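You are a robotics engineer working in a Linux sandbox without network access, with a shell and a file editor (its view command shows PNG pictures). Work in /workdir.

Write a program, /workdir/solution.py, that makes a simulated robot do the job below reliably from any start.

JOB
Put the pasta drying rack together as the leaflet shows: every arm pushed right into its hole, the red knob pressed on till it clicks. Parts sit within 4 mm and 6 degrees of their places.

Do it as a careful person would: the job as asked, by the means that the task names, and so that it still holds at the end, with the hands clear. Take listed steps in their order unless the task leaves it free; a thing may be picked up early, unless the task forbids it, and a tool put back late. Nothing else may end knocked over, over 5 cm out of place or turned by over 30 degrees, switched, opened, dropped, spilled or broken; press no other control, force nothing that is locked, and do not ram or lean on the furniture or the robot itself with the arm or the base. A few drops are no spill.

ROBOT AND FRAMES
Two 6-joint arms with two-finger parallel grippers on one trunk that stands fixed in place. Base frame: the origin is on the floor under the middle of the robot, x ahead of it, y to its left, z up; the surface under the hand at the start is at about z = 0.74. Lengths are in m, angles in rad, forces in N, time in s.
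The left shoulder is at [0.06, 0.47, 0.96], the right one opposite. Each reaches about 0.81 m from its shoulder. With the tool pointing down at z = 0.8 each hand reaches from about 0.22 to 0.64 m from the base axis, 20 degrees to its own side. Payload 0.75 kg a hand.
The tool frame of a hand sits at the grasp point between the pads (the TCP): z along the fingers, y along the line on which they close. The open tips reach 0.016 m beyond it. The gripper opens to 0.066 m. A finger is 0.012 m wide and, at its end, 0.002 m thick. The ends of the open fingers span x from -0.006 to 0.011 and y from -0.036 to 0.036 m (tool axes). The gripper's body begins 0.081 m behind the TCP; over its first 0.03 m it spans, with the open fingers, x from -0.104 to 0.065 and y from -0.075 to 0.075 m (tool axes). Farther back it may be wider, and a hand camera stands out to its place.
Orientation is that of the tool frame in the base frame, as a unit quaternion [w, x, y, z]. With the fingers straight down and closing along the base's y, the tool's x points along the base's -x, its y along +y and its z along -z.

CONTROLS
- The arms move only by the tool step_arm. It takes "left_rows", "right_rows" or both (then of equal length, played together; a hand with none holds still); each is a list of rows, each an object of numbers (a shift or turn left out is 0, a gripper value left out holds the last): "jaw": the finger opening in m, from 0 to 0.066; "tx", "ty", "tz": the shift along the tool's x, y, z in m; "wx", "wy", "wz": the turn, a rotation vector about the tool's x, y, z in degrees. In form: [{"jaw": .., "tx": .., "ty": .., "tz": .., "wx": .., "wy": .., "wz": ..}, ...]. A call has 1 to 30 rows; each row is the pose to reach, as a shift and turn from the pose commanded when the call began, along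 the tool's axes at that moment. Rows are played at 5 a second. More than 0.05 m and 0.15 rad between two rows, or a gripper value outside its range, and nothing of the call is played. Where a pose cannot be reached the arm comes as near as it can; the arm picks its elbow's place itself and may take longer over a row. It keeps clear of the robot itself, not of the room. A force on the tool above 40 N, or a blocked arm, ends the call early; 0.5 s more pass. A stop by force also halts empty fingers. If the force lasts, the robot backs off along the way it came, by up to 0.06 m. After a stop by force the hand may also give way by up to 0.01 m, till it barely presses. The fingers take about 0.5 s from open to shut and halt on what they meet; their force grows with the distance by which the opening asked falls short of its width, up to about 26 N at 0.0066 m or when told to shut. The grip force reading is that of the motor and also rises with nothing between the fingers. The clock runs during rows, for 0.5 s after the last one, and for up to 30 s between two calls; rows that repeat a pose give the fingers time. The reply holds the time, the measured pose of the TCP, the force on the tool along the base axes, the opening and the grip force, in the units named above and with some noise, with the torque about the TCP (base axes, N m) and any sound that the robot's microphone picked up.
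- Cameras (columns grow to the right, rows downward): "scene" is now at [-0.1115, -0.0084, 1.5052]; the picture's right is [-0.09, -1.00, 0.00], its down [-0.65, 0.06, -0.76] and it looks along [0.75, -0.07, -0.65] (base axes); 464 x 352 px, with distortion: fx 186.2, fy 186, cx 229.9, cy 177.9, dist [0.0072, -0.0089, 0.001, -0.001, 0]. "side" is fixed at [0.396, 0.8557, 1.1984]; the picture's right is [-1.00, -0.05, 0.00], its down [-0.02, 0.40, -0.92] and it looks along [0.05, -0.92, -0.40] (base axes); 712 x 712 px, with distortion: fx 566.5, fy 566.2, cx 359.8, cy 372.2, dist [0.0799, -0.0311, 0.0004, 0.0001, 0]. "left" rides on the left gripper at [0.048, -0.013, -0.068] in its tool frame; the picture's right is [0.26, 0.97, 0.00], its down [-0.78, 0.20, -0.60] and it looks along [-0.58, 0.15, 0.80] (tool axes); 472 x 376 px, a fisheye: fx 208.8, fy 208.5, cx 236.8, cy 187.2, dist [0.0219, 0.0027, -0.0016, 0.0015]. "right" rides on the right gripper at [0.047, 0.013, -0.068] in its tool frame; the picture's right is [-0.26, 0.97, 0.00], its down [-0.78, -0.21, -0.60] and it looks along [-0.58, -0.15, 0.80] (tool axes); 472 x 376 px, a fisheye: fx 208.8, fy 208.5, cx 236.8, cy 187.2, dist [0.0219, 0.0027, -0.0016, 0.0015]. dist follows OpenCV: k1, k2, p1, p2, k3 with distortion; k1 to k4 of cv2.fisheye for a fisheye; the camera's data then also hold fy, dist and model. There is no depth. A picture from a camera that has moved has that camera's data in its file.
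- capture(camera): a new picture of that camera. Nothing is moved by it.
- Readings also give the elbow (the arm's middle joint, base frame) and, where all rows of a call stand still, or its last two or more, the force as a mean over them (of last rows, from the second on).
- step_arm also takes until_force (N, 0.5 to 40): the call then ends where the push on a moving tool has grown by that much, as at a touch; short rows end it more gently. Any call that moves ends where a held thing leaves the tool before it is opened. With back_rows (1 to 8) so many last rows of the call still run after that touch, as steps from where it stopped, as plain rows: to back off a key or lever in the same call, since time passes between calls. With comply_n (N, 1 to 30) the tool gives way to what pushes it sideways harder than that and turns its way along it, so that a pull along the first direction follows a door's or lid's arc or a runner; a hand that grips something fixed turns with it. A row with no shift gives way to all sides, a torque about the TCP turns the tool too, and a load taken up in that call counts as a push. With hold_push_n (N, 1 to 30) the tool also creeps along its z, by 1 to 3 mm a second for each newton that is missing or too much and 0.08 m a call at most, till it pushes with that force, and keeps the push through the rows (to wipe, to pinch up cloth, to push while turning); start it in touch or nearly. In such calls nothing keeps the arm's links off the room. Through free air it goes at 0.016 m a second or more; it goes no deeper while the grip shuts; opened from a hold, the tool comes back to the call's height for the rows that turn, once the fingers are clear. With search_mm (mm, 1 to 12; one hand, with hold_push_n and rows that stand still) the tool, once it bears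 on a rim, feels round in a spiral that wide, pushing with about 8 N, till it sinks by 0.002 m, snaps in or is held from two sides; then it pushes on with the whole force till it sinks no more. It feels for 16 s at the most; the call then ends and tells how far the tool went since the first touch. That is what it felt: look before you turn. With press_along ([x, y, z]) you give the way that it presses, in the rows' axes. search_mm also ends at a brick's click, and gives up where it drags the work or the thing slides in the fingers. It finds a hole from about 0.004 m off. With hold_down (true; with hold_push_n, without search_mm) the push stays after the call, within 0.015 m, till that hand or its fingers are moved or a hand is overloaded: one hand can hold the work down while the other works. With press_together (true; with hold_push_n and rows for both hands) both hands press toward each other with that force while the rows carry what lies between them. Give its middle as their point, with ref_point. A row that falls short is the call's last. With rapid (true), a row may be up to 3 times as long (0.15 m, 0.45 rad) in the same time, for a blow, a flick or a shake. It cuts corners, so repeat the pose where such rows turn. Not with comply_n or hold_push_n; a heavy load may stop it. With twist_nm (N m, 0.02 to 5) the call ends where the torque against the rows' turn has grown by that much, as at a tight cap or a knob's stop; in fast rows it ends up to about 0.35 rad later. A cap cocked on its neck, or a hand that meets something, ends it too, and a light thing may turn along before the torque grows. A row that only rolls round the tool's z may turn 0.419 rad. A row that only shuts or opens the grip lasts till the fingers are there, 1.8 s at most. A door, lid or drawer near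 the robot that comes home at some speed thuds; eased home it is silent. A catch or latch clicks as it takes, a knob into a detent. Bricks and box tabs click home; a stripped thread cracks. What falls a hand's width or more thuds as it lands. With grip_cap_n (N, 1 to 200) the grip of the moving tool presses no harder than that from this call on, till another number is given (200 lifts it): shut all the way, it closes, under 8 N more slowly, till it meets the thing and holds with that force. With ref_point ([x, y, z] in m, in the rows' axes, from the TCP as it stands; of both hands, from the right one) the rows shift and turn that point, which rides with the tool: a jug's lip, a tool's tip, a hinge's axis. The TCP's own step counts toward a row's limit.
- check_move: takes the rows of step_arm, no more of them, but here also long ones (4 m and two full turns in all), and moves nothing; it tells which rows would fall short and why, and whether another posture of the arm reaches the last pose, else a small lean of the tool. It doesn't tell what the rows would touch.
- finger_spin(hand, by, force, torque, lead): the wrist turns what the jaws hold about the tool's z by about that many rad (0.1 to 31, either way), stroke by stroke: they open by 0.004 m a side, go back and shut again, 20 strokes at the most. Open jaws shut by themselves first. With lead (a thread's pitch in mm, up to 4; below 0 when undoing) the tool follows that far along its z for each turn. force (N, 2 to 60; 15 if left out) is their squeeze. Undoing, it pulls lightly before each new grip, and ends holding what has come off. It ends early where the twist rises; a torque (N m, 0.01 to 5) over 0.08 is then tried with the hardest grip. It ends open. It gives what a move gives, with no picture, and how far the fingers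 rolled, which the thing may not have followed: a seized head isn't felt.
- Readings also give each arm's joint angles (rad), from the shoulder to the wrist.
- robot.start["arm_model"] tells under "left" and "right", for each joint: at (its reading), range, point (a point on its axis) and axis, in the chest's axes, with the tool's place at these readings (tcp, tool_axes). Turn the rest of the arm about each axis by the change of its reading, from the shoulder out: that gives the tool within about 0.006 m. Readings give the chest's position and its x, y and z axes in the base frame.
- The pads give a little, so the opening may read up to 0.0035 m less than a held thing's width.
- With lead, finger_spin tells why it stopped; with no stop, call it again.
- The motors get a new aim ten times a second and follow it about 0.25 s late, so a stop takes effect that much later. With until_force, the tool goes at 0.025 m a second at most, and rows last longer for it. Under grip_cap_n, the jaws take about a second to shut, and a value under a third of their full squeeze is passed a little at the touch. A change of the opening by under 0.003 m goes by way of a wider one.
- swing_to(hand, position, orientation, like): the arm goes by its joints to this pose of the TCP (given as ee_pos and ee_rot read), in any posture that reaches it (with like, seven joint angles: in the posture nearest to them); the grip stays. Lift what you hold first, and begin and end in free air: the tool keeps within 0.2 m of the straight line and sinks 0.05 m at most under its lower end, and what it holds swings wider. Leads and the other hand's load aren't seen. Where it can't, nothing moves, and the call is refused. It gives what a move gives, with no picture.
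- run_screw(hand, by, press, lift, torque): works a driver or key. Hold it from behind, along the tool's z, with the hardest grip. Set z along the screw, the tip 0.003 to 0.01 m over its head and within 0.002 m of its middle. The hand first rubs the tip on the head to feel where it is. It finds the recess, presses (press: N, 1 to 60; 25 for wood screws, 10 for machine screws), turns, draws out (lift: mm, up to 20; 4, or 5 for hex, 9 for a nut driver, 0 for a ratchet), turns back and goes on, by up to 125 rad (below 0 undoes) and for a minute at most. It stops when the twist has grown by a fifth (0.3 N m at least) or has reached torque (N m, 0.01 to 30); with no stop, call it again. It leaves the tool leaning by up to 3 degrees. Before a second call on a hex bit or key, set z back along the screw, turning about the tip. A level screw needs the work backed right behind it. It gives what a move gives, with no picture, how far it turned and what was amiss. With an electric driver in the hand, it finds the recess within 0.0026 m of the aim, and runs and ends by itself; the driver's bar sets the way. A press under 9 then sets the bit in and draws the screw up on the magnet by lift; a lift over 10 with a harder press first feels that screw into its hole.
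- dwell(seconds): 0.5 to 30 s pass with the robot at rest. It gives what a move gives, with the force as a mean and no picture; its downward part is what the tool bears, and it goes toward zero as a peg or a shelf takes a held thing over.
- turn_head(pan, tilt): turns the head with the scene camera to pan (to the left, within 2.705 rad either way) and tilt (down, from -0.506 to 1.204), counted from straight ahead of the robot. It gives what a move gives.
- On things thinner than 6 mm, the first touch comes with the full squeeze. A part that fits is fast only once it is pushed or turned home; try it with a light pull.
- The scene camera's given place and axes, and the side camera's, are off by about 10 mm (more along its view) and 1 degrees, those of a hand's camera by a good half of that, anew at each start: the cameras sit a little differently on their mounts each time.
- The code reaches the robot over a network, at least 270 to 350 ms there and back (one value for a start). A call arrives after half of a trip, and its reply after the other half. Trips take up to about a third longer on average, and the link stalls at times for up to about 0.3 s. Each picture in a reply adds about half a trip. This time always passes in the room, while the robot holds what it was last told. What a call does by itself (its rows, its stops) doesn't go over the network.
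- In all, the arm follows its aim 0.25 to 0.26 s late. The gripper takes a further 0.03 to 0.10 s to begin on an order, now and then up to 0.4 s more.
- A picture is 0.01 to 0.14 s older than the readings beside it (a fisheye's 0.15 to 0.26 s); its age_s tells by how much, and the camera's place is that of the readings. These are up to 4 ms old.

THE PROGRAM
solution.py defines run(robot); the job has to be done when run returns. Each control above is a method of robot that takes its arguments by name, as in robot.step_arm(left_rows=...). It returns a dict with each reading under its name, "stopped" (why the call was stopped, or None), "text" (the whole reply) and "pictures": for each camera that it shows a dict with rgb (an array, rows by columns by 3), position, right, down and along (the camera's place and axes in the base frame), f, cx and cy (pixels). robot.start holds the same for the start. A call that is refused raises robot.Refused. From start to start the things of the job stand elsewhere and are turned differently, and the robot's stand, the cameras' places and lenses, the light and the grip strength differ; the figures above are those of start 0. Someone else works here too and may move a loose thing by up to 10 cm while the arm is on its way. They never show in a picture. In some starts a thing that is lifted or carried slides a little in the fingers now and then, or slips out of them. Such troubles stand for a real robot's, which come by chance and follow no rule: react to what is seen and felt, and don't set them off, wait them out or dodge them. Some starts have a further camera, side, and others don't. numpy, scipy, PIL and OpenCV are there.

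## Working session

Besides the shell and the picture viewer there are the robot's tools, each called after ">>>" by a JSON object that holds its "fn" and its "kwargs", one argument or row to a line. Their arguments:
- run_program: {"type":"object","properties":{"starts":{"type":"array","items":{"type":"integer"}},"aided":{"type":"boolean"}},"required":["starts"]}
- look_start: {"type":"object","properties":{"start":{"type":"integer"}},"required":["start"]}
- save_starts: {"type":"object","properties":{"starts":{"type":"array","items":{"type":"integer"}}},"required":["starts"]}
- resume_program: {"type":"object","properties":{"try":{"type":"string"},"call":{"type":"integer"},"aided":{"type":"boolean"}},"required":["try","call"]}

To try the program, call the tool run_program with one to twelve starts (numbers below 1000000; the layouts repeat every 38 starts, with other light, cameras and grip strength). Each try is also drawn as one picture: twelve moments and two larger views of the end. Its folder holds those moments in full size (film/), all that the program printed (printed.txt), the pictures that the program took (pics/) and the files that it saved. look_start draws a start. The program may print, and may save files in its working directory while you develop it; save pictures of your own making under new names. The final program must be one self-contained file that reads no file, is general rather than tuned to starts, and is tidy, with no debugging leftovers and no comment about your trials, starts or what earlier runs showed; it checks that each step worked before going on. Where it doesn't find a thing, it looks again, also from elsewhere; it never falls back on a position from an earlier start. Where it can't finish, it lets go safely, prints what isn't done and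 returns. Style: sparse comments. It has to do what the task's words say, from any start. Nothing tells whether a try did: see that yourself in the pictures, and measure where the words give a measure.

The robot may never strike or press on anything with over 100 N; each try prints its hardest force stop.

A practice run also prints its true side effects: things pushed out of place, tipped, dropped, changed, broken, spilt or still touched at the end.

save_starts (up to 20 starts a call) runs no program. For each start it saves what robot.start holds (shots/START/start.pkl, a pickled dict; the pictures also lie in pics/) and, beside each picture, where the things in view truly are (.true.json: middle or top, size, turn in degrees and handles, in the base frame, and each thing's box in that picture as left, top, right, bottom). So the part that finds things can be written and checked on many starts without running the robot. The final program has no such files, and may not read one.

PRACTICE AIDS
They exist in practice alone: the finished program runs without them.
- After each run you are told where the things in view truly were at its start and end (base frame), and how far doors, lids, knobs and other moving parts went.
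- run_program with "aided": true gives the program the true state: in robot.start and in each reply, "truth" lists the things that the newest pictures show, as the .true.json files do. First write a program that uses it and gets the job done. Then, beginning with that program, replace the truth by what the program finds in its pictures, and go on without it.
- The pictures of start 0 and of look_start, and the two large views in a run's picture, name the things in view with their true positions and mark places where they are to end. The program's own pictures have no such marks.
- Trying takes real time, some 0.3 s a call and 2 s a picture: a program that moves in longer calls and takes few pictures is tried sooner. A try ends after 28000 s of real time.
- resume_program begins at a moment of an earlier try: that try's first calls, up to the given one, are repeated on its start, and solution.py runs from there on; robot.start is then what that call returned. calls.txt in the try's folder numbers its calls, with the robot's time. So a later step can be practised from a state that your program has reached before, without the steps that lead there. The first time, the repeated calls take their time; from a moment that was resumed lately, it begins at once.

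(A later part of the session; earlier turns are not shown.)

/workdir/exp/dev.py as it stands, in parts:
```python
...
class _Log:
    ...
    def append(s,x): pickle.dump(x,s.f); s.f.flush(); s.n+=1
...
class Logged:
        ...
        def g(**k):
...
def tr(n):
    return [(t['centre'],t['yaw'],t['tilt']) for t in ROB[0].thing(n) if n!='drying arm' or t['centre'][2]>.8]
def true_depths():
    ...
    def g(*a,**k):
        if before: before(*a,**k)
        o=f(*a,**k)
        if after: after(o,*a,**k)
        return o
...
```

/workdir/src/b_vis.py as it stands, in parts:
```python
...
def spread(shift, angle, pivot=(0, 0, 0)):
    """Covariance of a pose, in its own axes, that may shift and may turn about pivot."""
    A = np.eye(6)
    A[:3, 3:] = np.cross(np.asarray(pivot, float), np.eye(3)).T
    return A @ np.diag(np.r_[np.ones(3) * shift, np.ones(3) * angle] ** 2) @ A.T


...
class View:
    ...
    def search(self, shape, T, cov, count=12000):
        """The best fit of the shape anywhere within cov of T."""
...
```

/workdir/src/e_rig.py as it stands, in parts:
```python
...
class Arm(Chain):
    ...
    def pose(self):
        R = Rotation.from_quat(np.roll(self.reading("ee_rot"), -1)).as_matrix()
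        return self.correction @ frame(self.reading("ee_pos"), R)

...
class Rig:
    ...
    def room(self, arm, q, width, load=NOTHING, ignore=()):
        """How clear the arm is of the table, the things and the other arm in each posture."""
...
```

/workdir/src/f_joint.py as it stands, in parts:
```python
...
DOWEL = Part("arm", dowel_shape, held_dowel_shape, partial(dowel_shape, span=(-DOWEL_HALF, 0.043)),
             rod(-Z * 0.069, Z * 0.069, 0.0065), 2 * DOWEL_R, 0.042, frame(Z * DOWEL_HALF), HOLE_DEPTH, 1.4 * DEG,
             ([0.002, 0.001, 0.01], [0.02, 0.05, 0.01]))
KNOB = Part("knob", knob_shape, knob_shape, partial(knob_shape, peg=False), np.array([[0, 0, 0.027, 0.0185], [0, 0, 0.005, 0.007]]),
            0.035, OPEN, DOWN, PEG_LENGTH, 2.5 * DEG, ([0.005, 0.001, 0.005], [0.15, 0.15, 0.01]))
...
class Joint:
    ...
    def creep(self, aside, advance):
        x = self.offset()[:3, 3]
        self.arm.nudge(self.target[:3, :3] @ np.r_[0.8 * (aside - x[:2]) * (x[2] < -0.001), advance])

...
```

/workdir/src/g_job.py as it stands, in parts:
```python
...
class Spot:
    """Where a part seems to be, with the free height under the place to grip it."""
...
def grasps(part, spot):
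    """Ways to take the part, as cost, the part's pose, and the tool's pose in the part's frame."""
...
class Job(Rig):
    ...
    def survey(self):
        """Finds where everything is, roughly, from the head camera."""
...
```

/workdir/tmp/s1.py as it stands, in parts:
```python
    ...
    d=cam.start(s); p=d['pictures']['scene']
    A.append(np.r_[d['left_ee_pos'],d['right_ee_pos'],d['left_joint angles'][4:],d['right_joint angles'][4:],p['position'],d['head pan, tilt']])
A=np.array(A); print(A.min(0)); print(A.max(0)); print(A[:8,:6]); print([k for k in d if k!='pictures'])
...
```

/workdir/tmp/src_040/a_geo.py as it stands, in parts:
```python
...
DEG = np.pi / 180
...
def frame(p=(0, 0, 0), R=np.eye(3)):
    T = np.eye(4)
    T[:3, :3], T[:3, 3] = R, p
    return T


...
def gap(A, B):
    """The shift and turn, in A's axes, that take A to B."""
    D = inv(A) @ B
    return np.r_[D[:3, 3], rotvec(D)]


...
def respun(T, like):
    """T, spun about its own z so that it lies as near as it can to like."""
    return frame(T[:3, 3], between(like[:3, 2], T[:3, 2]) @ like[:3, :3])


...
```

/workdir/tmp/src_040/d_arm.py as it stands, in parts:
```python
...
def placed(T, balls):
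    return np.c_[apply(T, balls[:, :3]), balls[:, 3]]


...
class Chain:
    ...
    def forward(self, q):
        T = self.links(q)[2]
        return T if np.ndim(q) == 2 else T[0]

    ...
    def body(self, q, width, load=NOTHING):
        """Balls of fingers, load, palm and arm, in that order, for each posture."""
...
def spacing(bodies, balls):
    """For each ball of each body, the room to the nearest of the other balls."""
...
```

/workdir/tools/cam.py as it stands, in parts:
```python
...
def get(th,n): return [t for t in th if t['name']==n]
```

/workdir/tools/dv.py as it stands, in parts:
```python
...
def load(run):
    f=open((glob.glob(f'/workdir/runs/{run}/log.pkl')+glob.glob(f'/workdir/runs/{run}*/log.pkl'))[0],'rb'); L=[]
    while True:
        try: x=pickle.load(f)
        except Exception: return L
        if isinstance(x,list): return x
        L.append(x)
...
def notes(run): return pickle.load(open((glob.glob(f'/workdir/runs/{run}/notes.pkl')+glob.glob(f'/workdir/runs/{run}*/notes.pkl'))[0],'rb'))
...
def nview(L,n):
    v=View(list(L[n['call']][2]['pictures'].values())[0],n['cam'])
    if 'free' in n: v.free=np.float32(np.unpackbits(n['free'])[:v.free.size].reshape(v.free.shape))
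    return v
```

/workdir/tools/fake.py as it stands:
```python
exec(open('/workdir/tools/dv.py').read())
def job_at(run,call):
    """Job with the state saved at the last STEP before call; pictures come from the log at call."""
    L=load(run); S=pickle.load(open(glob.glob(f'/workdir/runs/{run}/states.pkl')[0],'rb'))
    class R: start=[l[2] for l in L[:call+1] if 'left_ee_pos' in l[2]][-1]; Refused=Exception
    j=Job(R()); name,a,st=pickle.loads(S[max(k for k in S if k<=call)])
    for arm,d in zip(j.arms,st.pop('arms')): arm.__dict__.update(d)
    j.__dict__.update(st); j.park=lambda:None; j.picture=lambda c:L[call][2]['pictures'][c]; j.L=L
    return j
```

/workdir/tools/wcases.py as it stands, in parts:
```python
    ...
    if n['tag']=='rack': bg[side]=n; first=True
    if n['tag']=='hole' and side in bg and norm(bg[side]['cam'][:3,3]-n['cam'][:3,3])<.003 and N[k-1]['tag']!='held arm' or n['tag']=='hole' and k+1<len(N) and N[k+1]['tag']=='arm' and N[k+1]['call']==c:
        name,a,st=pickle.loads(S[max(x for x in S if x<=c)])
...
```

View /workdir/tmp/a.png

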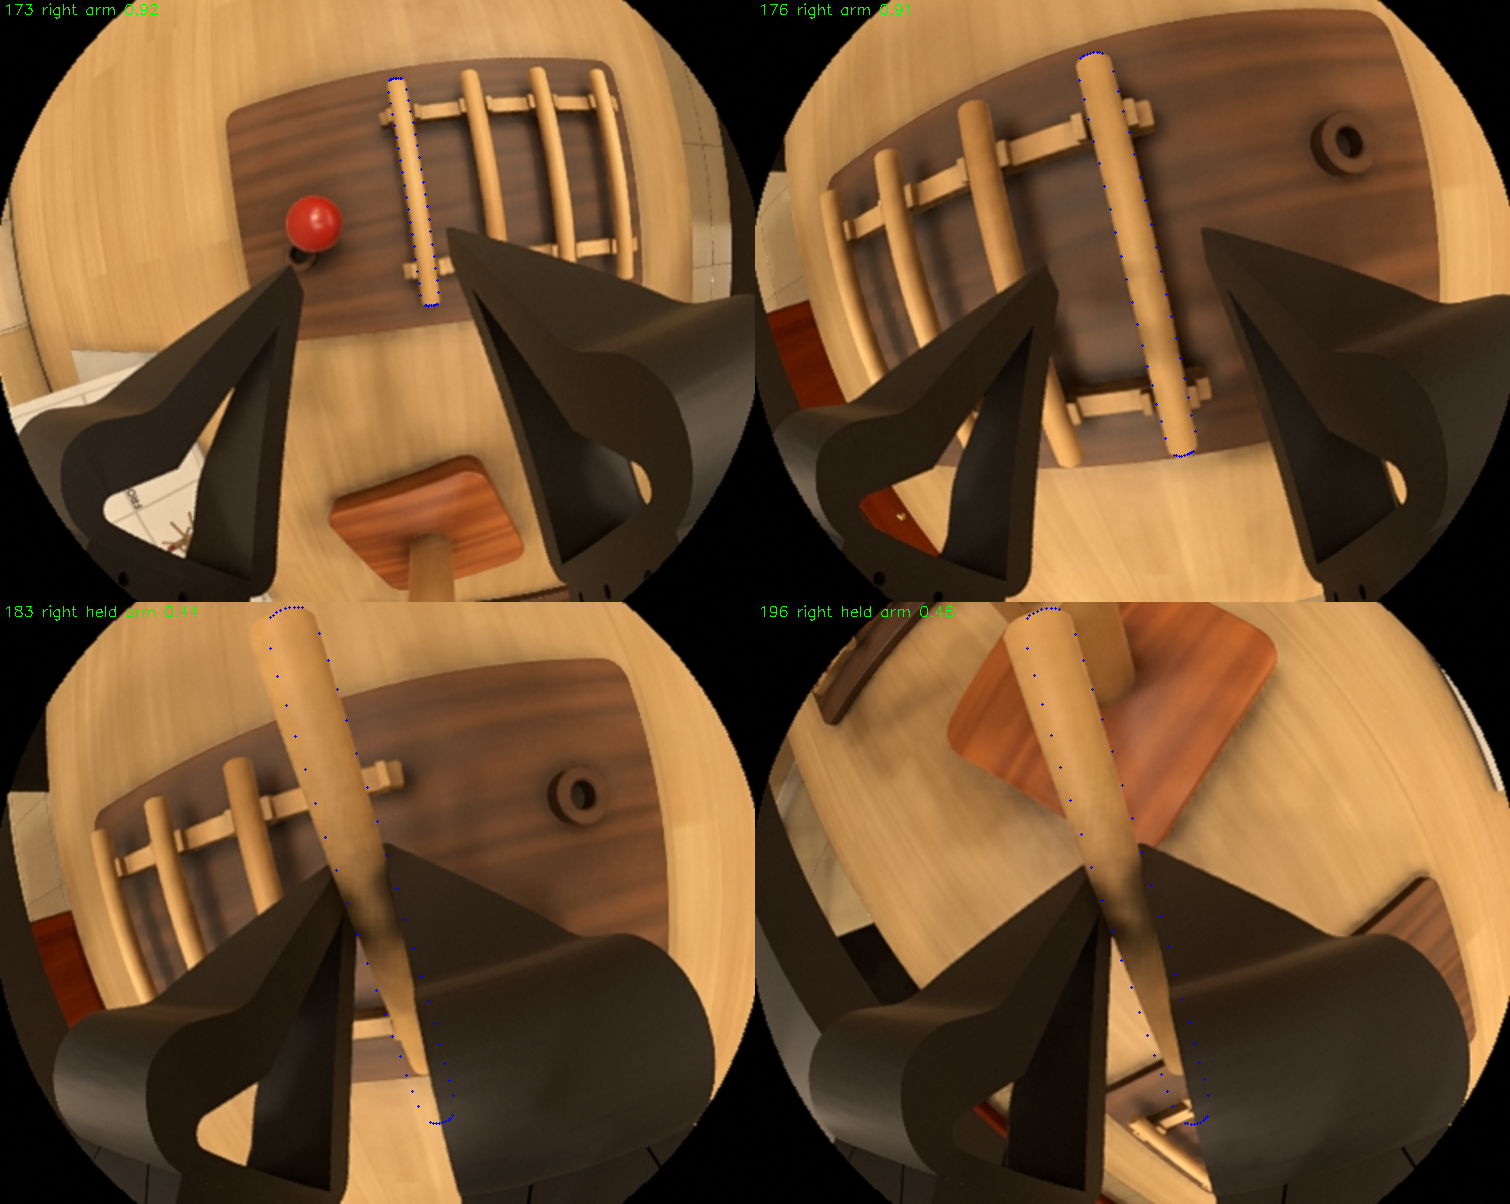

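```bash
cd /workdir && cat > tmp/t1.py <<'E'
exec(open('/workdir/tools/fake.py').read())
j=job_at('042_start50',169); j.survey(); L=j.L
print({k:v[:,:3].mean(0) for k,v in j.bodies.items()})
arm=j.right
qs=[np.delete(L[i][2]['right_joint angles'],2)+arm.error for i in (171,174,175)]
print(np.array(qs), arm.error/DEG)
knob=placed(frame([0.51,-0.308,0.752]),KNOB.balls)
for a,b in zip(qs,qs[1:]):
    P=np.linspace(a,b,21); B=arm.body(P,0.042); s=spacing(B,knob); s2=spacing(B,j.bodies['knob 0'])
    print((s.min(1)*1000).round(),s.argmin(1)); print((s2.min(1)*1000).round()); print(arm.forward(P)[::4,:3,3])
print(L[175][2]['t']-L[174][2]['t'],L[175][2]['text'][:600])
for i in (181,182,183,196): print([(t['centre'],t['tilt'],t['yaw']) for t in L[i][2]['truth'] if t['name']=='drying arm' and t['centre'][2]>.775 or t['name']=='drying arm' and abs(t['centre'][0]-.445)<.01 and t['centre'][1]<0])
N=notes('042_start50')
for n in N:
    if n['tag']=='held arm' and n['call'] in(183,196):
        v=nview(L,n); f=v.search(dowel_shape,n['prior'],spread([0.003,0.001,0.01],[0.02,0.2,0.01],Z*0.015))
        print(n['call'],'%.2f'%f.share,gap(n['prior'],f.pose)*np.repeat([1000,1/DEG],3))
E
python tmp/t1.py
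```

```text
{'arm 0': array([0.358, 0.264, 0.77 ]), 'arm 1': array([0.408, 0.264, 0.77 ]), 'arm 2': array([0.452, 0.264, 0.77 ]), 'arm 3': array([ 0.3241, -0.3257,  0.77  ]), 'arm 4': array([ 0.3681, -0.3233,  0.77  ]), 'arm 5': array([ 0.416 , -0.3208,  0.77  ]), 'arm 6': array([ 0.464 , -0.3183,  0.77  ]), 'knob 0': array([ 0.528, -0.312,  0.762]), 'rack': array([0.461 , 0.0283, 0.8605])}
[[ 0.5965  0.5061  1.4149 -0.3687  1.4661 -0.9431]
 [ 0.4405  0.2911  1.4469 -0.1477  1.3861 -0.1941]
 [ 0.1475  0.4341  1.9529  0.6063  0.7761  1.2819]] [-1.6332 -0.1076 -0.0041  1.1654  1.0968  0.5653]
[101. 104. 107. 111. 114. 117. 121. 125. 128. 132. 136. 139. 143. 147. 151. 154. 158. 162. 165. 169. 172.] [8 8 8 8 8 8 8 8 8 8 8 8 8 8 8 8 8 0 0 0 0]
[112. 115. 118. 121. 124. 127. 131. 134. 138. 141. 145. 148. 152. 156. 160. 163. 167. 171. 175. 179. 182.]
[[ 0.4607 -0.2846  0.9089]
 [ 0.4637 -0.2889  0.9226]
 [ 0.4665 -0.2933  0.9368]
 [ 0.469  -0.2978  0.9515]
 [ 0.4713 -0.3024  0.9667]
 [ 0.4733 -0.3072  0.9824]]
[172. 162. 151. 140. 130. 120. 112. 104.  97.  91.  85.  77.  70.  62.  54.  47.  40.  34.  29.  26.  25.] [0 8 8 8 8 8 8 8 8 8 0 0 0 0 0 0 0 0 0 0 0]
[182. 171. 160. 150. 140. 132. 124. 117. 110. 105. 100.  92.  85.  78.  70.  64.  57.  52.  47.  44.  42.]
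[[ 0.4733 -0.3072  0.9824]
 [ 0.4681 -0.3055  0.9381]
 [ 0.4618 -0.306   0.8993]
 [ 0.4557 -0.3098  0.865 ]
 [ 0.4501 -0.3181  0.8342]
 [ 0.4439 -0.3322  0.8055]]
2.0999999999999943 t: 247.0
left_ee_pos: [0.3197, 0.4401, 1.1224]
left_ee_rot: [0.272, -0.004, 0.962, -0.007]
left_wrist_force: [3.4, -1.1, 1.1]
left_moment: [-0.08, -0.17, -0.04]
left_width: 0.0419
left_grasp_force: 0.1
left_joint angles: [0.176, -0.66, 0.0, 2.032, -0.086, 1.225, 0.19]
left_elbow: [-0.075, 0.494, 1.234]
right_ee_pos: [0.4419, -0.3247, 0.804]
right_ee_rot: [-0.133, 0.679, 0.707, 0.147]
right_wrist_force: [1.5, 0.8, 4.3]
right_moment: [-0.04, 0.22, 0.2]
right_width: 0.0421
right_grasp_force: 0.0
right_joint angles: [0.176, 0.436, 0.0, 1.953, 0.586, 0.757, 1.272]
right_elbow: [0.2379, -0.4379, 1.2
[([0.445, 0.061, 0.848], 5, 109.0), ([0.446, -0.319, 0.772], 21, -90.0)]
[([0.445, 0.061, 0.848], 5, 109.0), ([0.448, -0.317, 0.811], 34, -91.0)]
[([0.445, 0.061, 0.848], 5, 109.0), ([0.448, -0.317, 0.811], 34, -91.0)]
[([0.445, 0.061, 0.848], 5, 109.0), ([0.419, -0.114, 0.864], 33, -115.0)]
183 0.92 [  5.1056  -0.1135  -0.3299  -0.0036 -23.1321  -0.0097]
196 0.95 [  5.3541  -0.0425  -0.6304   0.2246 -23.9392   0.001 ]
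```

```bash
cd /workdir && awk '$1>=380 && $1<=410' runs/042_start50/dev.txt | cut -c1-200; cat > tmp/t2.py <<'E'
exec(open('/workdir/tools/dv.py').read())
import sys
for run in sys.argv[1:]:
  for d in sorted(glob.glob('runs/%s_*'%run)):
    r=d.split('/')[-1]; L=load(r); N=notes(r); out=[]; last=None
    for n in N:
        if n['tag']=='held arm' and last=='arm' and L[n['call']-1][0]=='step_arm' and L[n['call']-2][1].get('grip_cap_n'):
            v=nview(L,n); f=v.search(dowel_shape,n['prior'],spread([0.002,0.001,0.006],[0.02,0.15,0.01],Z*0.015),4000)
            x=gap(n['prior'],f.pose); out.append('%.0f(%.2f)'%(x[4]/DEG,f.share))
        last=n['tag']
    print(r,' '.join(out),flush=True); del L
E
python tmp/t2.py 040 042
```

```text
 380    see post 0.73 0 [-0.3 -1.3 -0.3 -0.4 -0.  -0.1]
 385   gripped left post 0.0386 [-0.3  0.   0.2 -0.1  0.  -0.2]
 385   place [0.46 0.  ] [ 0.468 -0.008]
 391   turned [ 0.4602 -0.0019] -143 [([0.452, -0.001, 0.867], -142.0, 0)] [([0.452, -0.001, 0.753], -53.0, 0)]
 394   place [0.46 0.  ] [ 0.468 -0.008]
 398    see arm 0.91 2 [ 0.5 22.7 -1.8  4.1  0.5  1.7]
 398 TROUBLE Trouble('the arm is out of reach') [('set_dowel', 1610), ('insert_dowel', 1565), ('fetch_dowel', 1558), ('fetch', 1361)]
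 405 SURVEY t=579 real=668 foot [ 0.456 -0.008] [([0.452, -0.001, 0.753], -53.0, 0)] {'arm': 5, 'knob': 1, 'post': 0} {0: 29.2, 1: 27.7, 2: 28.9}
 405   place [0.46 0.  ] [ 0.456 -0.008]
 408    see arm 0.90 2 [ 1.2 23.  -2.   4.1  0.5  1.8]
 408 TROUBLE Trouble('the arm is out of reach') [('set_dowel', 1610), ('insert_dowel', 1565), ('fetch_dowel', 1558), ('fetch', 1361)]
040_start38 0(0.95) 1(0.79) -1(0.90) -2(0.69) -5(0.92) 0(0.88) 0(0.88) -2(0.67)
040_start39 -1(0.82) 11(0.54) 1(0.95) -0(0.74) -0(0.93) 0(0.87) -2(0.92)
040_start40 -2(0.85) 0(0.87) -0(0.88) -2(0.82) -3(0.82) 1(0.91) -1(0.76) -2(0.77)
040_start41 1(0.89) 1(0.82) -2(0.85) -0(0.81) 0(0.88) -0(0.87)
040_start42 -2(0.83) -2(0.78) -0(0.79) -1(0.86) -1(0.87) -0(0.94) -3(0.78) -0(0.90)
040_start43 -1(0.92) -6(0.73) -1(0.92) -2(0.85) -2(0.66) 1(0.81) -0(0.89) 0(0.94)
040_start44 9(0.73) -6(0.82) 0(0.76) -1(0.92) -1(0.71) 0(0.84) -4(0.72) -0(0.87)
040_start45 -1(0.87) 1(0.83) -1(0.78) 1(0.88) 0(0.85) 0(0.92) -0(0.82) -2(0.96)
040_start46 -0(0.83) 1(0.79) -4(0.81) -1(0.83) 0(0.96) 0(0.81) -6(0.70)
040_start47 -12(0.95) -1(0.86) -2(0.74) -0(0.85) 0(0.92) -1(0.80) -1(0.91) -1(0.87)
040_start48 -1(0.75) -2(0.82) -2(0.81) -2(0.87) -1(0.76) -3(0.80) -0(0.78) -1(0.87)
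040_start49 -1(0.84) 0(0.89) -0(0.74) 5(0.74)
042_start50 -1(0.88) -23(0.91) 0(0.90) -3(0.93)
042_start51 -1(0.94) -1(0.81) 1(0.89) 0(0.84) 1(0.89) -0(0.88) -0(0.76) -1(0.94)
042_start52 -2(0.78) 0(0.87) 0(0.80) -2(0.80) -2(0.84) -3(0.89) -7(0.73) -8(0.59)
042_start53 -2(0.78) -7(0.65) -6(0.79) -0(0.84) -0(0.85) -2(0.78) -2(0.72) -1(0.74)
042_start54 -1(0.75) -2(0.88) -3(0.63) -2(0.77) 0(0.77) 0(0.82) -1(0.93) -1(0.71)
042_start55 -15(0.81) -1(0.86) -0(0.87) -5(0.67) -1(0.71) -3(0.83) 0(0.77) -12(0.85) -2(0.78)
042_start56 -0(0.87) 1(0.81) 0(0.87) -0(0.94) -0(0.87) 0(0.96) 0(0.90) -3(0.87)
042_start57 4(0.67) 1(0.88) -3(0.65) -4(0.70) 2(0.72) -4(0.69) 3(0.85) -7(0.70)
042_start58 -1(0.89) -1(0.88) -0(0.76) -1(0.88) -2(0.86) 0(0.89) -0(0.79) -1(0.75)
042_start59 1(0.80) -1(0.92) -2(0.95) -0(0.91) -1(0.90) -0(0.88) -3(0.70) -0(0.84)
042_start60 -0(0.86) 0(0.90) -8(0.51) -0(0.93) -7(0.51) -2(0.81) -1(0.84) -2(0.78)
042_start61 -1(0.87) -0(0.79) 0(0.87) -0(0.87) -0(0.84) 0(0.89) -24(0.91) 1(0.77)
```

```bash
cd /workdir && cat > tmp/t1.py <<'E'
exec(open('/workdir/tools/fake.py').read())
j=job_at('042_start50',405); j.survey(); L=j.L
print({k:v[:,:3].mean(0) for k,v in j.bodies.items()})
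N=notes('042_start50'); n=[n for n in N if n['call']==408][0]; print(n['T'][:3,3],n['prior'][:3,3], L[408][2]['pictures'].keys())
arm=j.right
for T in (n['prior'],respun(n['T'],n['prior'])):
    spot=Spot([s.name for s in j.spots[DOWEL] if norm(s.pose[:3,3]-n['prior'][:3,3])<.01][0],T,0.018)
    options=list(grasps(DOWEL,spot))
    q,ease=arm.ease([[T@G@frame(-Z*.04),T@G,frame(Z*.05)@T@G] for _,T,G in options])
    for k,(c,T,G) in enumerate(options):
        print(k,'%.2f'%ease[k],q[k,1],j.room(arm,q[k],0.042,ignore=(spot.name,'other arm')))
E
python tmp/t1.py
```

```text
{'arm 0': array([0.408, 0.264, 0.77 ]), 'arm 1': array([0.452, 0.264, 0.77 ]), 'arm 2': array([ 0.3241, -0.3257,  0.77  ]), 'arm 3': array([ 0.3681, -0.3233,  0.77  ]), 'arm 4': array([ 0.418 , -0.3207,  0.77  ]), 'knob 0': array([ 0.512, -0.36 ,  0.762]), 'rack': array([0.4598, 0.0014, 0.8681])}
[ 0.3952 -0.3239  0.7688] [ 0.418  -0.3207  0.77  ] dict_keys(['right'])
0 0.35 [0.052  0.6049 2.0308 1.1193 0.9041 0.6645] [0.0226 0.0031 0.0388]
1 0.35 [0.1246 0.5392 2.0368 0.9559 0.7759 0.8682] [0.0244 0.0042 0.038 ]
2 0.35 [0.2061 0.4946 2.0263 0.7218 0.6842 1.1415] [0.0263 0.0035 0.0372]
3 0.35 [ 0.6723  0.7628  1.6571 -0.6384  1.3084 -0.5905] [0.0226 0.0031 0.0388]
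4 0.35 [ 0.6225  0.6737  1.7385 -0.5562  1.1544 -0.6604] [0.0244 0.0042 0.038 ]
5 0.35 [ 0.5617  0.5956  1.8141 -0.4525  1.0045 -0.7634] [0.0263 0.0035 0.0372]
0 0.35 [0.0511 0.5547 2.1603 1.2264 0.8364 0.5896] [ 0.0091 -0.0123  0.0302]
1 0.35 [0.1306 0.4869 2.159  1.054  0.6991 0.8196] [ 0.0119 -0.0124  0.0291]
2 0.35 [0.2185 0.4429 2.1395 0.788  0.6036 1.1395] [ 0.0145 -0.0124  0.0283]
3 0.35 [ 0.6885  0.7442  1.7117 -0.5943  1.3198 -0.5198] [ 0.0092 -0.0142  0.0302]
4 0.35 [ 0.6409  0.6506  1.7999 -0.5248  1.1595 -0.5816] [ 0.0119 -0.0143  0.0293]
5 0.35 [ 0.5821  0.5671  1.8834 -0.4361  1.0006 -0.6744] [ 0.0145 -0.0143  0.0284]
```

```bash
cd /workdir && cat > tmp/t3.py <<'E'
exec(open('/workdir/tools/fake.py').read())
import re
for d in sorted(glob.glob('runs/042_*')):
    r=d.split('/')[-1]
    call=[int(l.split()[0]) for l in open(d+'/dev.txt') if 'SURVEY' in l and "'post': 0" in l][0]
    j=job_at(r,call); j.survey(); tr=j.L[call][2]['truth']
    def err(p,name):
        c=[np.array(t['centre']) for t in tr if t['name']==name]; c=min(c,key=lambda c:norm(c[:2]-p[:2])); return ((p-c)[:2]*1000).round()
    D=[(s.pose[1,3],err(s.pose[:3,3],'drying arm')) for s in j.spots[DOWEL]]
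    yf=j.foot[1,3]
    print(r[-2:],'skew',(j.skew[:2]*1000).round(),'foot',err(j.foot[:3,3],'rack foot'),'L',[e.astype(int).tolist() for y,e in D if y>yf][::3],'R',[e.astype(int).tolist() for y,e in D if y<yf][::3],'knob',err(j.spots[KNOB][0].pose[:3,3],'top knob'),flush=True)
    del j
E
python tmp/t3.py
```

```text
50 skew [ 19. -14.] foot [ 7. -7.] L [[15, -16], [9, -16]] R [[21, -6], [19, 2]] knob [18. -4.]
51 skew [-1. 11.] foot [-3. -4.] L [[-2, -9], [-3, -7]] R [[7, 3], [7, 3]] knob [9. 2.]
52 skew [30.  7.] foot [6. 4.] L [[12, -3], [8, -7]] R [[16, 14], [11, 17]] knob [12. 15.]
53 skew [-7. 10.] foot [5. 2.] L [[14, 9], [16, 7]] R [[5, 12], [7, 6]] knob [8. 2.]
54 skew [35. -7.] foot [2. 1.] L [[13, 0], [13, 3]] R [[7, 3], [11, 7]] knob [-1.  8.]
55 skew [17.  1.] foot [11. -5.] L [[21, -4], [18, -10]] R [[19, -4], [19, 0]] knob [18. -3.]
56 skew [-11.   5.] foot [11.  0.] L [[11, 3], [21, 11]] R [[8, -5], [15, -4]] knob [ 30. -12.]
57 skew [-6.  2.] foot [5. 4.] L [[4, 1], [8, 2]] R [[3, 6], [7, 3]] knob [0. 1.]
58 skew [ 1. -7.] foot [ 7. -2.] L [[14, -3], [18, -7]] R [[3, -5], [6, -2]] knob [  9. -10.]
59 skew [23.  4.] foot [13. -1.] L [[-24, -2], [22, -4]] R [[15, 10], [13, 10]] knob [-7. 10.]
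60 skew [ 2. 15.] foot [1. 0.] L [[10, -3], [10, -3]] R [[15, 2], [17, 2]] knob [15.  2.]
61 skew [39.  1.] foot [14.  5.] L [[17, 2], [17, 3]] R [[-21, 6], [25, 13]] knob [26. 13.]
```

```bash
cd /workdir && cat > tmp/t1.py <<'E'
exec(open('/workdir/tools/fake.py').read())
j=job_at('042_start53',146); L=j.L
for i in range(130,150):
    n,k,o=L[i]
    if 'left_ee_pos' not in o: print(i,n,k); continue
    j.state=o
    A,B=j.left.body(j.left.q,j.left.width)[0],j.right.body(j.right.q,j.right.width)[0]
    s=spacing(A[None],B)[0]; s2=spacing(B[None],A)[0]
    print(i,n,k.get('hand') or [a for a in k],o['left_ee_pos'],o['right_ee_pos'],'gap %.3f'%s.min(),s.argmin(),s2.argmin(),len(A),o['left_wrist_force'],o['right_wrist_force'])
    if i in(136,138,140): print('     ',j.left.q,j.right.q,o['left_elbow'],o['right_elbow'])
E
python tmp/t1.py; awk '$1>=120 && $1<=160' runs/042_start53/dev.txt | cut -c1-160
```

```text
130 step_arm ['left_rows'] [0.2855, 0.2668, 0.7661] [0.3226, -0.4381, 1.1225] gap 0.530 30 6 41 [4.4, -5.5, -5.0] [-0.1, -0.1, 0.6]
131 step_arm ['left_rows'] [0.2837, 0.2667, 0.7657] [0.3226, -0.4381, 1.1225] gap 0.530 30 6 41 [4.2, -4.6, -4.9] [0.7, 0.3, 1.1]
132 step_arm ['left_rows', 'grip_cap_n'] [0.2833, 0.2673, 0.7656] [0.3226, -0.4381, 1.1225] gap 0.530 30 6 41 [2.9, -4.3, -4.1] [-0.3, 1.3, -0.5]
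133 step_arm ['left_rows', 'grip_cap_n'] [0.2834, 0.2675, 0.7657] [0.3226, -0.4381, 1.1225] gap 0.530 30 6 41 [4.2, -4.2, 0.4] [1.1, 0.9, 0.1]
134 step_arm ['left_rows'] [0.2813, 0.2691, 0.8152] [0.3226, -0.4381, 1.1225] gap 0.510 30 25 41 [3.4, -5.0, -7.5] [0.8, 0.0, 0.3]
135 capture {'camera': 'left'}
136 swing_to right [0.2812, 0.2691, 0.8156] [0.4138, -0.2421, 1.096] gap 0.321 30 25 41 [3.0, -3.6, -6.8] [-6.5, -7.4, -5.5]
      [ 0.9779  0.5463  1.8766 -0.3814  1.4286 -0.3583] [ 0.8102 -0.1022  1.7064 -0.5909  1.0897  1.1844] [0.1712, 0.2941, 1.184] [0.0801, -0.4491, 1.264]
137 swing_to right [0.2811, 0.2689, 0.8156] [0.4308, -0.0876, 1.0184] gap 0.144 30 25 41 [3.2, -4.6, -5.9] [-6.6, -13.1, -2.4]
138 step_arm ['right_rows'] [0.2811, 0.2688, 0.8159] [0.389, 0.0294, 0.9272] gap -0.016 30 25 41 [3.4, -4.0, -6.2] [-5.4, -17.3, 1.9]
      [ 0.9799  0.5443  1.8786 -0.3814  1.4286 -0.3583] [ 1.2772  0.7598  1.1504 -1.1269  1.1487  1.7344] [0.1701, 0.2941, 1.1848] [0.1349, -0.2309, 1.1362]
139 capture {'camera': 'right'}
140 step_arm ['left_rows'] [0.2792, 0.2685, 0.8159] [0.3893, 0.0297, 0.9277] gap -0.016 30 25 41 [-0.3, 1.2, -4.5] [-3.1, -12.4, 1.4]
      [ 0.9799  0.5443  1.8786 -0.3724  1.4286 -0.3533] [ 1.2772  0.7608  1.1484 -1.1279  1.1487  1.7344] [0.1701, 0.2941, 1.1848] [0.1358, -0.2311, 1.1349]
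141 swing_to left [0.2793, 0.2684, 0.816] [0.3893, 0.0298, 0.9277] gap -0.017 30 25 41 [2.4, -5.6, -0.5] [-3.0, -11.4, 1.0]
142 step_arm ['left_rows'] [0.2836, 0.2706, 0.8523] [0.4047, 0.0226, 0.9496] gap -0.016 30 25 41 [3.6, 7.2, -23.9] [-6.0, -22.1, 14.7]
143 step_arm ['right_rows', 'grip_cap_n'] [0.2839, 0.2704, 0.8528] [0.4049, 0.0227, 0.9502] gap -0.015 30 25 41 [2.7, 7.1, -25.0] [-4.8, -20.7, 14.7]
144 step_arm ['right_rows'] [0.2771, 0.2468, 0.8672] [0.4004, -0.003, 1.0225] gap 0.025 30 25 41 [-0.1, 0.0, -6.7] [1.6, 1.6, -6.4]
145 swing_to right [0.2773, 0.2465, 0.8676] [0.4442, -0.268, 1.106] gap 0.302 30 25 41 [0.3, -0.5, -5.6] [9.0, 9.5, 5.3]
146 swing_to right [0.2777, 0.2462, 0.8677] [0.3287, -0.4355, 1.1227] gap 0.466 30 25 41 [0.0, -0.5, -5.1] [6.3, 2.0, 5.6]
147 swing_to left [0.3461, 0.3209, 1.0053] [0.3281, -0.4354, 1.1216] gap 0.590 31 20 41 [7.2, -5.8, 2.8] [6.3, 1.1, 6.0]
148 swing_to left [0.3309, 0.4348, 1.1375] [0.328, -0.4355, 1.1214] gap 0.716 20 20 41 [4.0, -0.7, 5.2] [5.1, 1.1, 4.7]
149 capture {'camera': 'scene'}
 120   place [0.46 0.  ] [0.484 0.024]
 124    see arm 0.93 1 [ -0.6  13.6 -10.5  -2.1   0.2   1.1]
 126    see arm 0.90 0 [ 1.3 -0.8 -0.5 -0.   0.3 -0.1]
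 133   gripped left arm 0.0105 [-0.3 -0.   0.1 -0.  -0.1  0.1]
 135    see held arm 0.78 0 [-0.7 -0.4 -2.4 -0.3 -1.8  0. ]
 137 REFUSED swing_to it found no way there; nothing moved
 138 NOTE step_arm ['right hand out of reach, approached as far as the arm can: row 8 (row 8: the arm would meet the other arm; short by 0.022 m and 0.035 rad)'
 139 REFUSED swing_to it found no way there; nothing moved
 140 NOTE step_arm ['left hand out of reach, approached as far as the arm can: row 1 (row 1: the arm would meet the other arm; short by 0.006 m and 0.087 rad)']
 141 TROUBLE Trouble('the left arm was stopped on its way: None') [('set_dowel', 1610), ('insert_dowel', 1566), ('bring', 1418), ('travel', 870)]
 142 NOTE step_arm ['the left forearm leant on something, up to 21 N']
 143 NOTE step_arm ['the left forearm leant on something, up to 22 N']
 144 NOTE step_arm ['the left forearm leant on something, up to 22 N']
 149 SURVEY t=224 real=251 foot [0.472 0.028] [([0.467, 0.024, 0.753], 172.0, 0)] {'arm': 7, 'knob': 1, 'post': 0} {18: -337.0}
 149   place [0.46 0.  ] [0.472 0.028]
 156    see held arm 0.88 0 [ 1.4 -0.3 -0.2 -0.4 -1.3  0. ]
 157    see arm 0.82 1 [ 1.1  7.   7.1 -0.6  2.3 -0. ]
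 157      cmp 0.78 0.82 [  0.5   6.7 -25.8  -0.2   1.2   0. ] sd [ 2.1 10.4  1.3  1.9  0.4] read [ -3.2  -1.  -32.9   0.4  -1.1]
 157      cmp 0.79 0.88 [ -2.2   2.5 -26.9   0.3  -0.6   0. ] sd [2.9 0.9 2.9 1.1 1.7] read [ -3.2  -1.  -32.9   0.4  -1.1]
 160      cmp 0.78 0.90 [ -0.8   0.7 -11.6  -0.   -0.1   0. ] sd [1.8 9.2 0.7 1.5 0.4] read [ -0.5  -0.7 -11.7   0.1   0.3]
 160      cmp 0.82 0.86 [ -1.8  -0.7 -12.6   0.3  -0.8   0. ] sd [2.8 0.7 2.7 1.  1.6] read [ -0.5  -0.7 -11.7   0.1   0.3]
```

```bash
cd /workdir && cat > tools/st.py <<'E'
import glob,re,sys
for d in sorted(glob.glob('/workdir/runs/%s*'%sys.argv[1])):
    out=[];cur=None
    for l in open(d+'/dev.txt'):
        m=re.search(r'STEP set_dowel \((\d)',l)
        if m: cur=int(m.group(1)); out.append('\n  %d:'%cur); continue
        if 'STEP set_knob' in l: cur=None
        if cur is None: continue
        m=re.search(r'progress \[\s*([-\d.]+)\s+([-\d.]+)\s*\] \[.*?\] (-?\d+)N (\{.*\}|None)',l)
        if m:
            t=eval(m.group(4)) or {}
            out.append(' %.0f/%.0f(%s)%s'%(float(m.group(1)),float(m.group(2)),'%.0f'%t[cur] if cur in t else '-',m.group(3)+'N' if int(m.group(3))<12 else ''))
        m=re.search(r'gauge \d (\S+) (\{.*\}|None)',l)
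        if m:
            t=eval(m.group(2)) or {}
            out.append(' g%s(%s)'%(m.group(1),t.get(cur)))
        if 'TROUBLE' in l: out.append(' T')
        if 'left the tool' in l and 'NOTE' in l: out.append(' LEFT')
    print(d[-7:],''.join(out))
E
for s in 53 57 58 54; do python tools/st.py 042_start$s; done; python tools/st.py 042 | grep -o 'g[0-9.]*([0-9.]*)' | tr -d 'g)' | tr '(' ' ' | python -c "
import sys,numpy as np
a=np.array([[float(x) for x in l.split()] for l in sys.stdin]); e=a[:,0]-a[:,1]; print(len(e),e.mean(),e.std(),np.sort(e).round(1))"; python tools/st.py 042 | grep LEFT
```

```text
start53 
  0: T 5/1(5) 12/-0(12) 30/3(30)2N 31/3(29)3N 34/5(29)3N 36/9(30)3N g25.9(28.9) g27.3(28.7)
  1: 4/2(4) 12/0(12) 29/4(26)1N 35/4(30)2N g29.2(28.5)
  2: 7/-0(6) 29/3(28)3N 33/4(29)1N 39/4(29)2N g27.6(28.7)
  3: 6/0(6) 11/0(11) 29/5(28)3N 34/6(29)1N 38/6(29)2N g20.8(28.4) g5.8(28.5) LEFT T g29.0(29.2)
  4: 4/5(3) 8/5(7) 31/7(29)3N 36/8(29)2N g27.3(28.9)
  5: 4/4(4) 12/0(13) 29/6(28)3N 35/6(28)10N g29.2(29.2)
  6: 2/6(2) 7/0(7) 29/6(28)3N LEFT g26.0(28.9) g27.4(28.1)
  7: 9/0(9) 29/4(28)3N 31/10(28)3N 36/11(30)2N g29.1(28.4)
start57 
  0: 7/3(8) 31/3(29)2N 37/4(29)2N g29.6(28.0)
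  1: 6/0(7) 31/4(29)2N 35/5(30)2N g27.6(28.8)
  2: 4/2(4) 12/0(12) 29/4(29)4N 34/4(29)2N g29.1(28.6)
  3: 3/3(4) 13/-0(14) 33/1(29) 33/6(28)11N 34/11(28)11N 38/12(29)2N g28.1(29.5)
  4: 8/0(7) 29/4(29)4N 34/6(28)2N g28.3(28.6)
  5: 4/4(4) 14/0(14) 31/2(28)11N 31/7(30)11N 31/12(29) 30/18(29)11N g27.9(28.5)
  6: 9/0(9) 30/5(29)4N 33/7(29)2N 38/7(30)2N g29.3(29.2)
  7: 7/0(6) 30/4(28)4N 30/7(27)3N LEFT g29.0(28.8)
start58 
  0: 8/0(10) 30/3(29)2N 35/3(29)2N g29.2(28.5)
  1: 6/0(7) 11/0(13) 28/3(30)4N 30/5(28)2N 34/7(28)11N 34/12(29)10N g28.2(28.6)
  2: 9/0(9) 29/4(29)3N 33/4(29)2N 39/4(28)1N g29.1(28.9)
  3: 5/3(5) 8/4(9) 31/7(30)2N 35/9(29)2N g28.4(29.2)
  4: 9/-0(9) 28/5(22)1N 34/5(28)2N g28.8(29.0)
  5: 9/-0(8) 29/4(28)3N 31/7(29)2N 35/8(28)2N g28.9(28.7)
  6: 3/4(2) 3/7(2) 9/-0(9) 29/5(29)4N 33/7(29)2N 38/7(29)2N g29.7(29.0)
  7: -0/8(0) 0/7(1) 0/8(-0) 3/4(4) 3/8(4) -0/7(1) 9/0(9) 28/6(29)4N 28/11(30)3N 32/13(29)2N g29.3(28.6)
start54 
  0: 4/2(6) 12/0(12) 30/3(28)2N 36/3(29)1N g28.2(29.0)
  1: 5/2(4) 9/4(8) 31/4(29)4N 37/6(29) g27.7(29.0)
  2: 7/-0(7) 31/4(28)2N 35/4(29)2N g28.3(28.5)
  3: 8/0(7) 29/3(29)3N 33/5(28)3N 38/6(28)2N g29.0(28.9)
  4: 4/3(4) 8/5(7) 32/5(28)2N 38/5(28)2N T g28.2(28.8)
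  5: 4/5(5) 8/6(9) 30/8(28)3N 32/10(29)3N 35/13(28)3N g27.9(29.1)
  6: 8/-0(8) 30/4(28)3N 33/7(28)2N 39/6(30)11N g28.6(28.9)
  7: -0/6(0) 1/6(1) 0/7(1) 4/3(4) 4/8(4) -1/8(-1) -0/8(0) T 4/4(3) 11/3(10) 30/7(29)3N 30/10(27)3N 34/10(28)1N g29.4(27.7)
97 -0.5824742268041235 2.6235260096981214 [-22.7  -7.6  -3.   -2.9  -2.4  -2.4  -2.3  -2.1  -2.1  -2.   -1.9  -1.9
  -1.6  -1.6  -1.4  -1.4  -1.4  -1.3  -1.2  -1.2  -1.2  -1.1  -1.1  -1.1
  -1.1  -1.1  -1.1  -1.1  -1.   -0.9  -0.8  -0.8  -0.8  -0.8  -0.8  -0.7
  -0.6  -0.6  -0.6  -0.5  -0.5  -0.4  -0.4  -0.4  -0.3  -0.3  -0.3  -0.3
  -0.2  -0.2  -0.2  -0.2  -0.2  -0.2  -0.2  -0.1  -0.1   0.    0.    0.
   0.    0.1   0.1   0.1   0.2   0.2   0.2   0.2   0.2   0.4   0.5   0.5
   0.5   0.5   0.6   0.7   0.7   0.7   0.7   0.7   0.7   0.7   0.7   0.8
   0.8   0.9   0.9   1.1   1.2   1.3   1.5   1.6   1.6   1.7   1.8   2.3
   2.8]
  6: 4/4(3) 14/0(14) 25/7(23)2N LEFT g28.8(29.1)
  3: 6/0(6) 11/0(11) 29/5(28)3N 34/6(29)1N 38/6(29)2N g20.8(28.4) g5.8(28.5) LEFT T g29.0(29.2)
  6: 2/6(2) 7/0(7) 29/6(28)3N LEFT g26.0(28.9) g27.4(28.1)
  7: 7/0(6) 30/4(28)4N 30/7(27)3N LEFT g29.0(28.8)
  5: 4/4(4) 14/0(13) 29/4(28)3N LEFT g27.8(28.9)
```

```bash
cd /workdir && cat > tools/creep.py <<'E'
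exec(open('/workdir/tools/dv.py').read())
def depths(truth,st):
    p=[t for t in truth if t['name']=='rack post']; f=[t for t in truth if t['name']=='rack foot']
    if f: st['f']=np.array(f[0]['centre'])
    if not p or 'f' not in st: return {}
    c=np.array(p[0]['centre']); out={}
    for t in truth:
        d=np.array(t['centre'])
        if t['name']=='drying arm' and d[2]>.83:
            ax=c+(c-st['f'])*[1,1,0]*(d[2]-c[2])/0.105; i=int(round((d[2]-0.8485)/0.01662)); x=1000*(0.095-norm((d-ax)[:2]))
            if 0<=i<8 and x>10: out[i]=x
    return out
if __name__=='__main__':
    L=load(sys.argv[1]); st={}; marks={int(l.split()[0]):l.split()[1] for l in open('/workdir/runs/%s/dev.txt'%sys.argv[1]) if any(k in l for k in('SURVEY','TURN','turned','gauge','gripped'))}
    acc=[]
    for i,(n,k,o) in enumerate(L):
        acc.append(depths(o.get('truth',[]),st))
        if i in marks and marks[i] in sys.argv[2:]:
            print(i,marks[i].ljust(8),' '.join('%5.1f'%np.mean([a[h] for a in acc[-4:] if h in a]) if h in acc[-1] else '     ' for h in range(8)))
E
python tools/creep.py 042_start57 SURVEY turned gauge gripped | tail -42
```

```text
205 gripped                                                 
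212 turned                                                  
225 gripped                                                 
231 turned                                                  
244 gripped                                                 
283 gauge     28.0                                          
300 gripped   27.9                                          
306 turned    28.0                                          
319 gripped   28.3                                          
326 turned    28.6                                          
338 gripped   28.6                                          
345 turned    28.4                                          
358 gripped   28.4                                          
364 turned    27.9                                          
377 gripped   27.9                                          
417 gauge     27.9  28.8                                    
434 gripped   28.1  28.8                                    
440 turned    28.9  28.3                                    
454 gripped   28.9  28.3                                    
487 gauge     28.9  29.7  28.6                              
504 gripped   28.9  29.7  28.6                              
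510 turned    28.7  28.5  28.4                              
524 gripped   28.7  28.5  28.4                              
564 gauge     29.4  27.9  28.7  29.5                        
570 SURVEY    29.4  27.9  28.7  29.5                        
582 gripped   29.4  27.9  28.7  29.5                        
614 gauge     28.7  28.1  29.4  28.4  28.6                  
631 gripped   28.6  28.3  29.3  28.5  28.8                  
638 turned    28.7  28.9  29.4  28.5  28.8                  
651 gripped   28.7  28.9  29.4  28.5  28.8                  
692 gauge     29.0  28.1  28.2  28.6  28.9  28.5            
698 SURVEY    29.0  28.1  28.2  28.6  28.9  28.5            
708 gripped   29.0  28.1  28.2  28.6  28.9  28.5            
745 gauge     29.0  28.1  28.9  28.6  28.2  28.5  29.2      
765 gripped   28.9  28.3  28.9  28.6  28.2  28.7  29.0      
772 turned    28.8  27.9  28.4  26.0  27.9  28.6  27.0      
784 gripped   28.8  27.9  28.6  26.0  28.0  28.7  26.8      
790 turned    27.3  28.1  28.7  24.9  29.5  27.7  25.9      
805 gripped   27.6  27.8  29.3  24.7  29.5  28.5  26.0      
836 gauge     29.0  26.8  29.0  25.6  28.6  29.0  25.5  28.8
841 SURVEY    29.0  26.8  29.0  25.6  28.6  29.0  25.5  28.8
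853 gripped   29.0  26.8  29.0  25.6  28.6  29.0  25.5  28.8
```

```bash
cd /workdir && cat > tmp/t1.py <<'E'
exec(open('/workdir/tools/creep.py').read().split("if __name__")[0])
L=load('042_start57'); st={}
for i in range(755,794):
    n,k,o=L[i]; d=depths(o['truth'],st); g=lambda nm:[(t['centre'],t['yaw'],t['tilt']) for t in o['truth'] if t['name']==nm]
    h='left' if 'left_rows' in k or k.get('hand')=='left' else 'right'
    print(i,n[:5],h[0],len(k.get(h+'_rows',[])),'t%.1f'%o['t'],o.get(h+'_ee_pos'),o.get(h+'_wrist_force'),o.get(h+'_width'),g('rack post'),g('rack foot'),[round(d.get(x,0)) for x in (1,3,6)])
E
python tmp/t1.py | sed 's/[][()]//g' | cut -c1-190; grep -n "TURN\|turned" runs/042_start57/dev.txt | cut -c1-170
```

```text
755 swing r 0 t1111.7 0.419, -0.0233, 1.0431 -8.0, -16.5, -5.2 0.0418 0.463, -0.022, 0.867, 143.0, 0 0.463, -0.022, 0.753, 143.0, 0 28, 29, 29
756 step_ r 2 t1113.5 0.4196, -0.0238, 1.0436 -5.3, -11.3, -4.6 0.0657 0.463, -0.022, 0.867, 143.0, 0 0.463, -0.022, 0.753, 143.0, 0 28, 29, 29
56:  93 TURN 45 -130 [([0.327, -0.02, 0.867], -131.0, 0)]
60: 109   turned [ 0.3371 -0.0083] -93 [([0.333, -0.02, 0.867], -94.0, 0)] [([0.333, -0.02, 0.753], -94.0, 0)]
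62: 112 TURN 90 -93 [([0.333, -0.02, 0.867], -94.0, 0)]
66: 131   turned [ 0.3564 -0.0081] -6 [([0.352, -0.019, 0.867], -6.0, 0)] [([0.352, -0.019, 0.753], -7.0, 0)]
67: 134 TURN -84 -6 [([0.352, -0.019, 0.867], -6.0, 0)]
73: 152   turned [0.3786 0.0126] -58 [([0.374, 0.0, 0.867], -59.0, 0)] [([0.373, 0.0, 0.753], -59.0, 0)]
74: 154 TURN -32 -58 [([0.374, 0.0, 0.867], -59.0, 0)]
78: 172   turned [0.379  0.0017] -88 [([0.377, 0.001, 0.867], -89.0, 0)] [([0.377, 0.001, 0.753], -89.0, 0)]
80: 175 TURN 90 -88 [([0.377, 0.001, 0.867], -89.0, 0)]
84: 193   turned [0.3961 0.0069] -2 [([0.392, -0.005, 0.867], -3.0, 0)] [([0.392, -0.005, 0.753], -4.0, 0)]
85: 195 TURN -88 -2 [([0.392, -0.005, 0.867], -3.0, 0)]
89: 212   turned [ 0.3937 -0.0039] -43 [([0.392, -0.004, 0.867], -44.0, 0)] [([0.392, -0.004, 0.753], -43.0, 0)]
90: 215 TURN -47 -43 [([0.392, -0.004, 0.867], -44.0, 0)]
94: 231   turned [0.4081 0.0123] -91 [([0.404, -0.002, 0.867], -92.0, 0)] [([0.404, -0.002, 0.753], -91.0, 0)]
124: 289 TURN 51 -91 [([0.404, -0.001, 0.867], -91.0, 0)]
128: 306   turned [ 0.4178 -0.0094] -53 [([0.416, -0.011, 0.867], -53.0, 0)] [([0.415, -0.011, 0.753], -54.0, 0)]
130: 308 TURN 90 -53 [([0.416, -0.011, 0.867], -53.0, 0)]
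136: 326   turned [ 0.4427 -0.0142] 41 [([0.441, -0.013, 0.867], 39.0, 0)] [([0.441, -0.013, 0.753], 38.0, 0)]
137: 328 TURN -81 41 [([0.441, -0.013, 0.867], 39.0, 0)]
141: 345   turned [ 0.4377 -0.0019] 7 [([0.434, -0.002, 0.867], 6.0, 0)] [([0.434, -0.002, 0.753], 7.0, 0)]
142: 348 TURN -47 7 [([0.434, -0.002, 0.867], 6.0, 0)]
146: 364   turned [0.4465 0.0193] -26 [([0.442, 0.005, 0.867], -28.0, 0)] [([0.442, 0.005, 0.753], -28.0, 0)]
176: 423 TURN 18 -28 [([0.442, 0.005, 0.867], -28.0, 0)]
180: 440   turned [0.4466 0.0125] -5 [([0.441, -0.001, 0.867], -6.0, 0)] [([0.441, 0.0, 0.753], -7.0, 0)]
205: 493 TURN 58 -3 [([0.441, 0.0, 0.867], -7.0, 0)]
209: 510   turned [0.4549 0.0053] 57 [([0.45, -0.008, 0.867], 55.0, 0)] [([0.45, -0.008, 0.753], 54.0, 0)]
261: 620 TURN 94 56 [([0.454, -0.013, 0.867], 54.0, 0)]
265: 638   turned [ 0.463  -0.0007] 144 [([0.459, -0.014, 0.867], 144.0, 0)] [([0.459, -0.014, 0.753], 143.0, 0)]
323: 753 TURN 96 144 [([0.463, -0.022, 0.867], 143.0, 0)]
327: 772   turned [ 0.4583 -0.0173] -150 [([0.456, -0.019, 0.867], -153.0, 0)] [([0.456, -0.019, 0.753], -153.0, 0)]
328: 774 TURN 30 -150 [([0.456, -0.019, 0.867], -153.0, 0)]
332: 790   turned [ 0.4558 -0.0187] -148 [([0.453, -0.02, 0.867], -147.0, 0)] [([0.453, -0.02, 0.753], -148.0, 0)]Traceback (most recent call last):
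  File "/workdir/tmp/t1.py", line 6, in <module>
    print(i,n[:5],h[0],len(k.get(h+'_rows',[])),'t%.1f'%o['t'],o.get(h+'_ee_pos'),o.get(h+'_wrist_force'),o.get(h+'_width'),g('rack post'),g('rack foot'),[round(d.get(x,0)) for x in (1,3,6)])
                                                        ~^^^^^
KeyError: 't'
```

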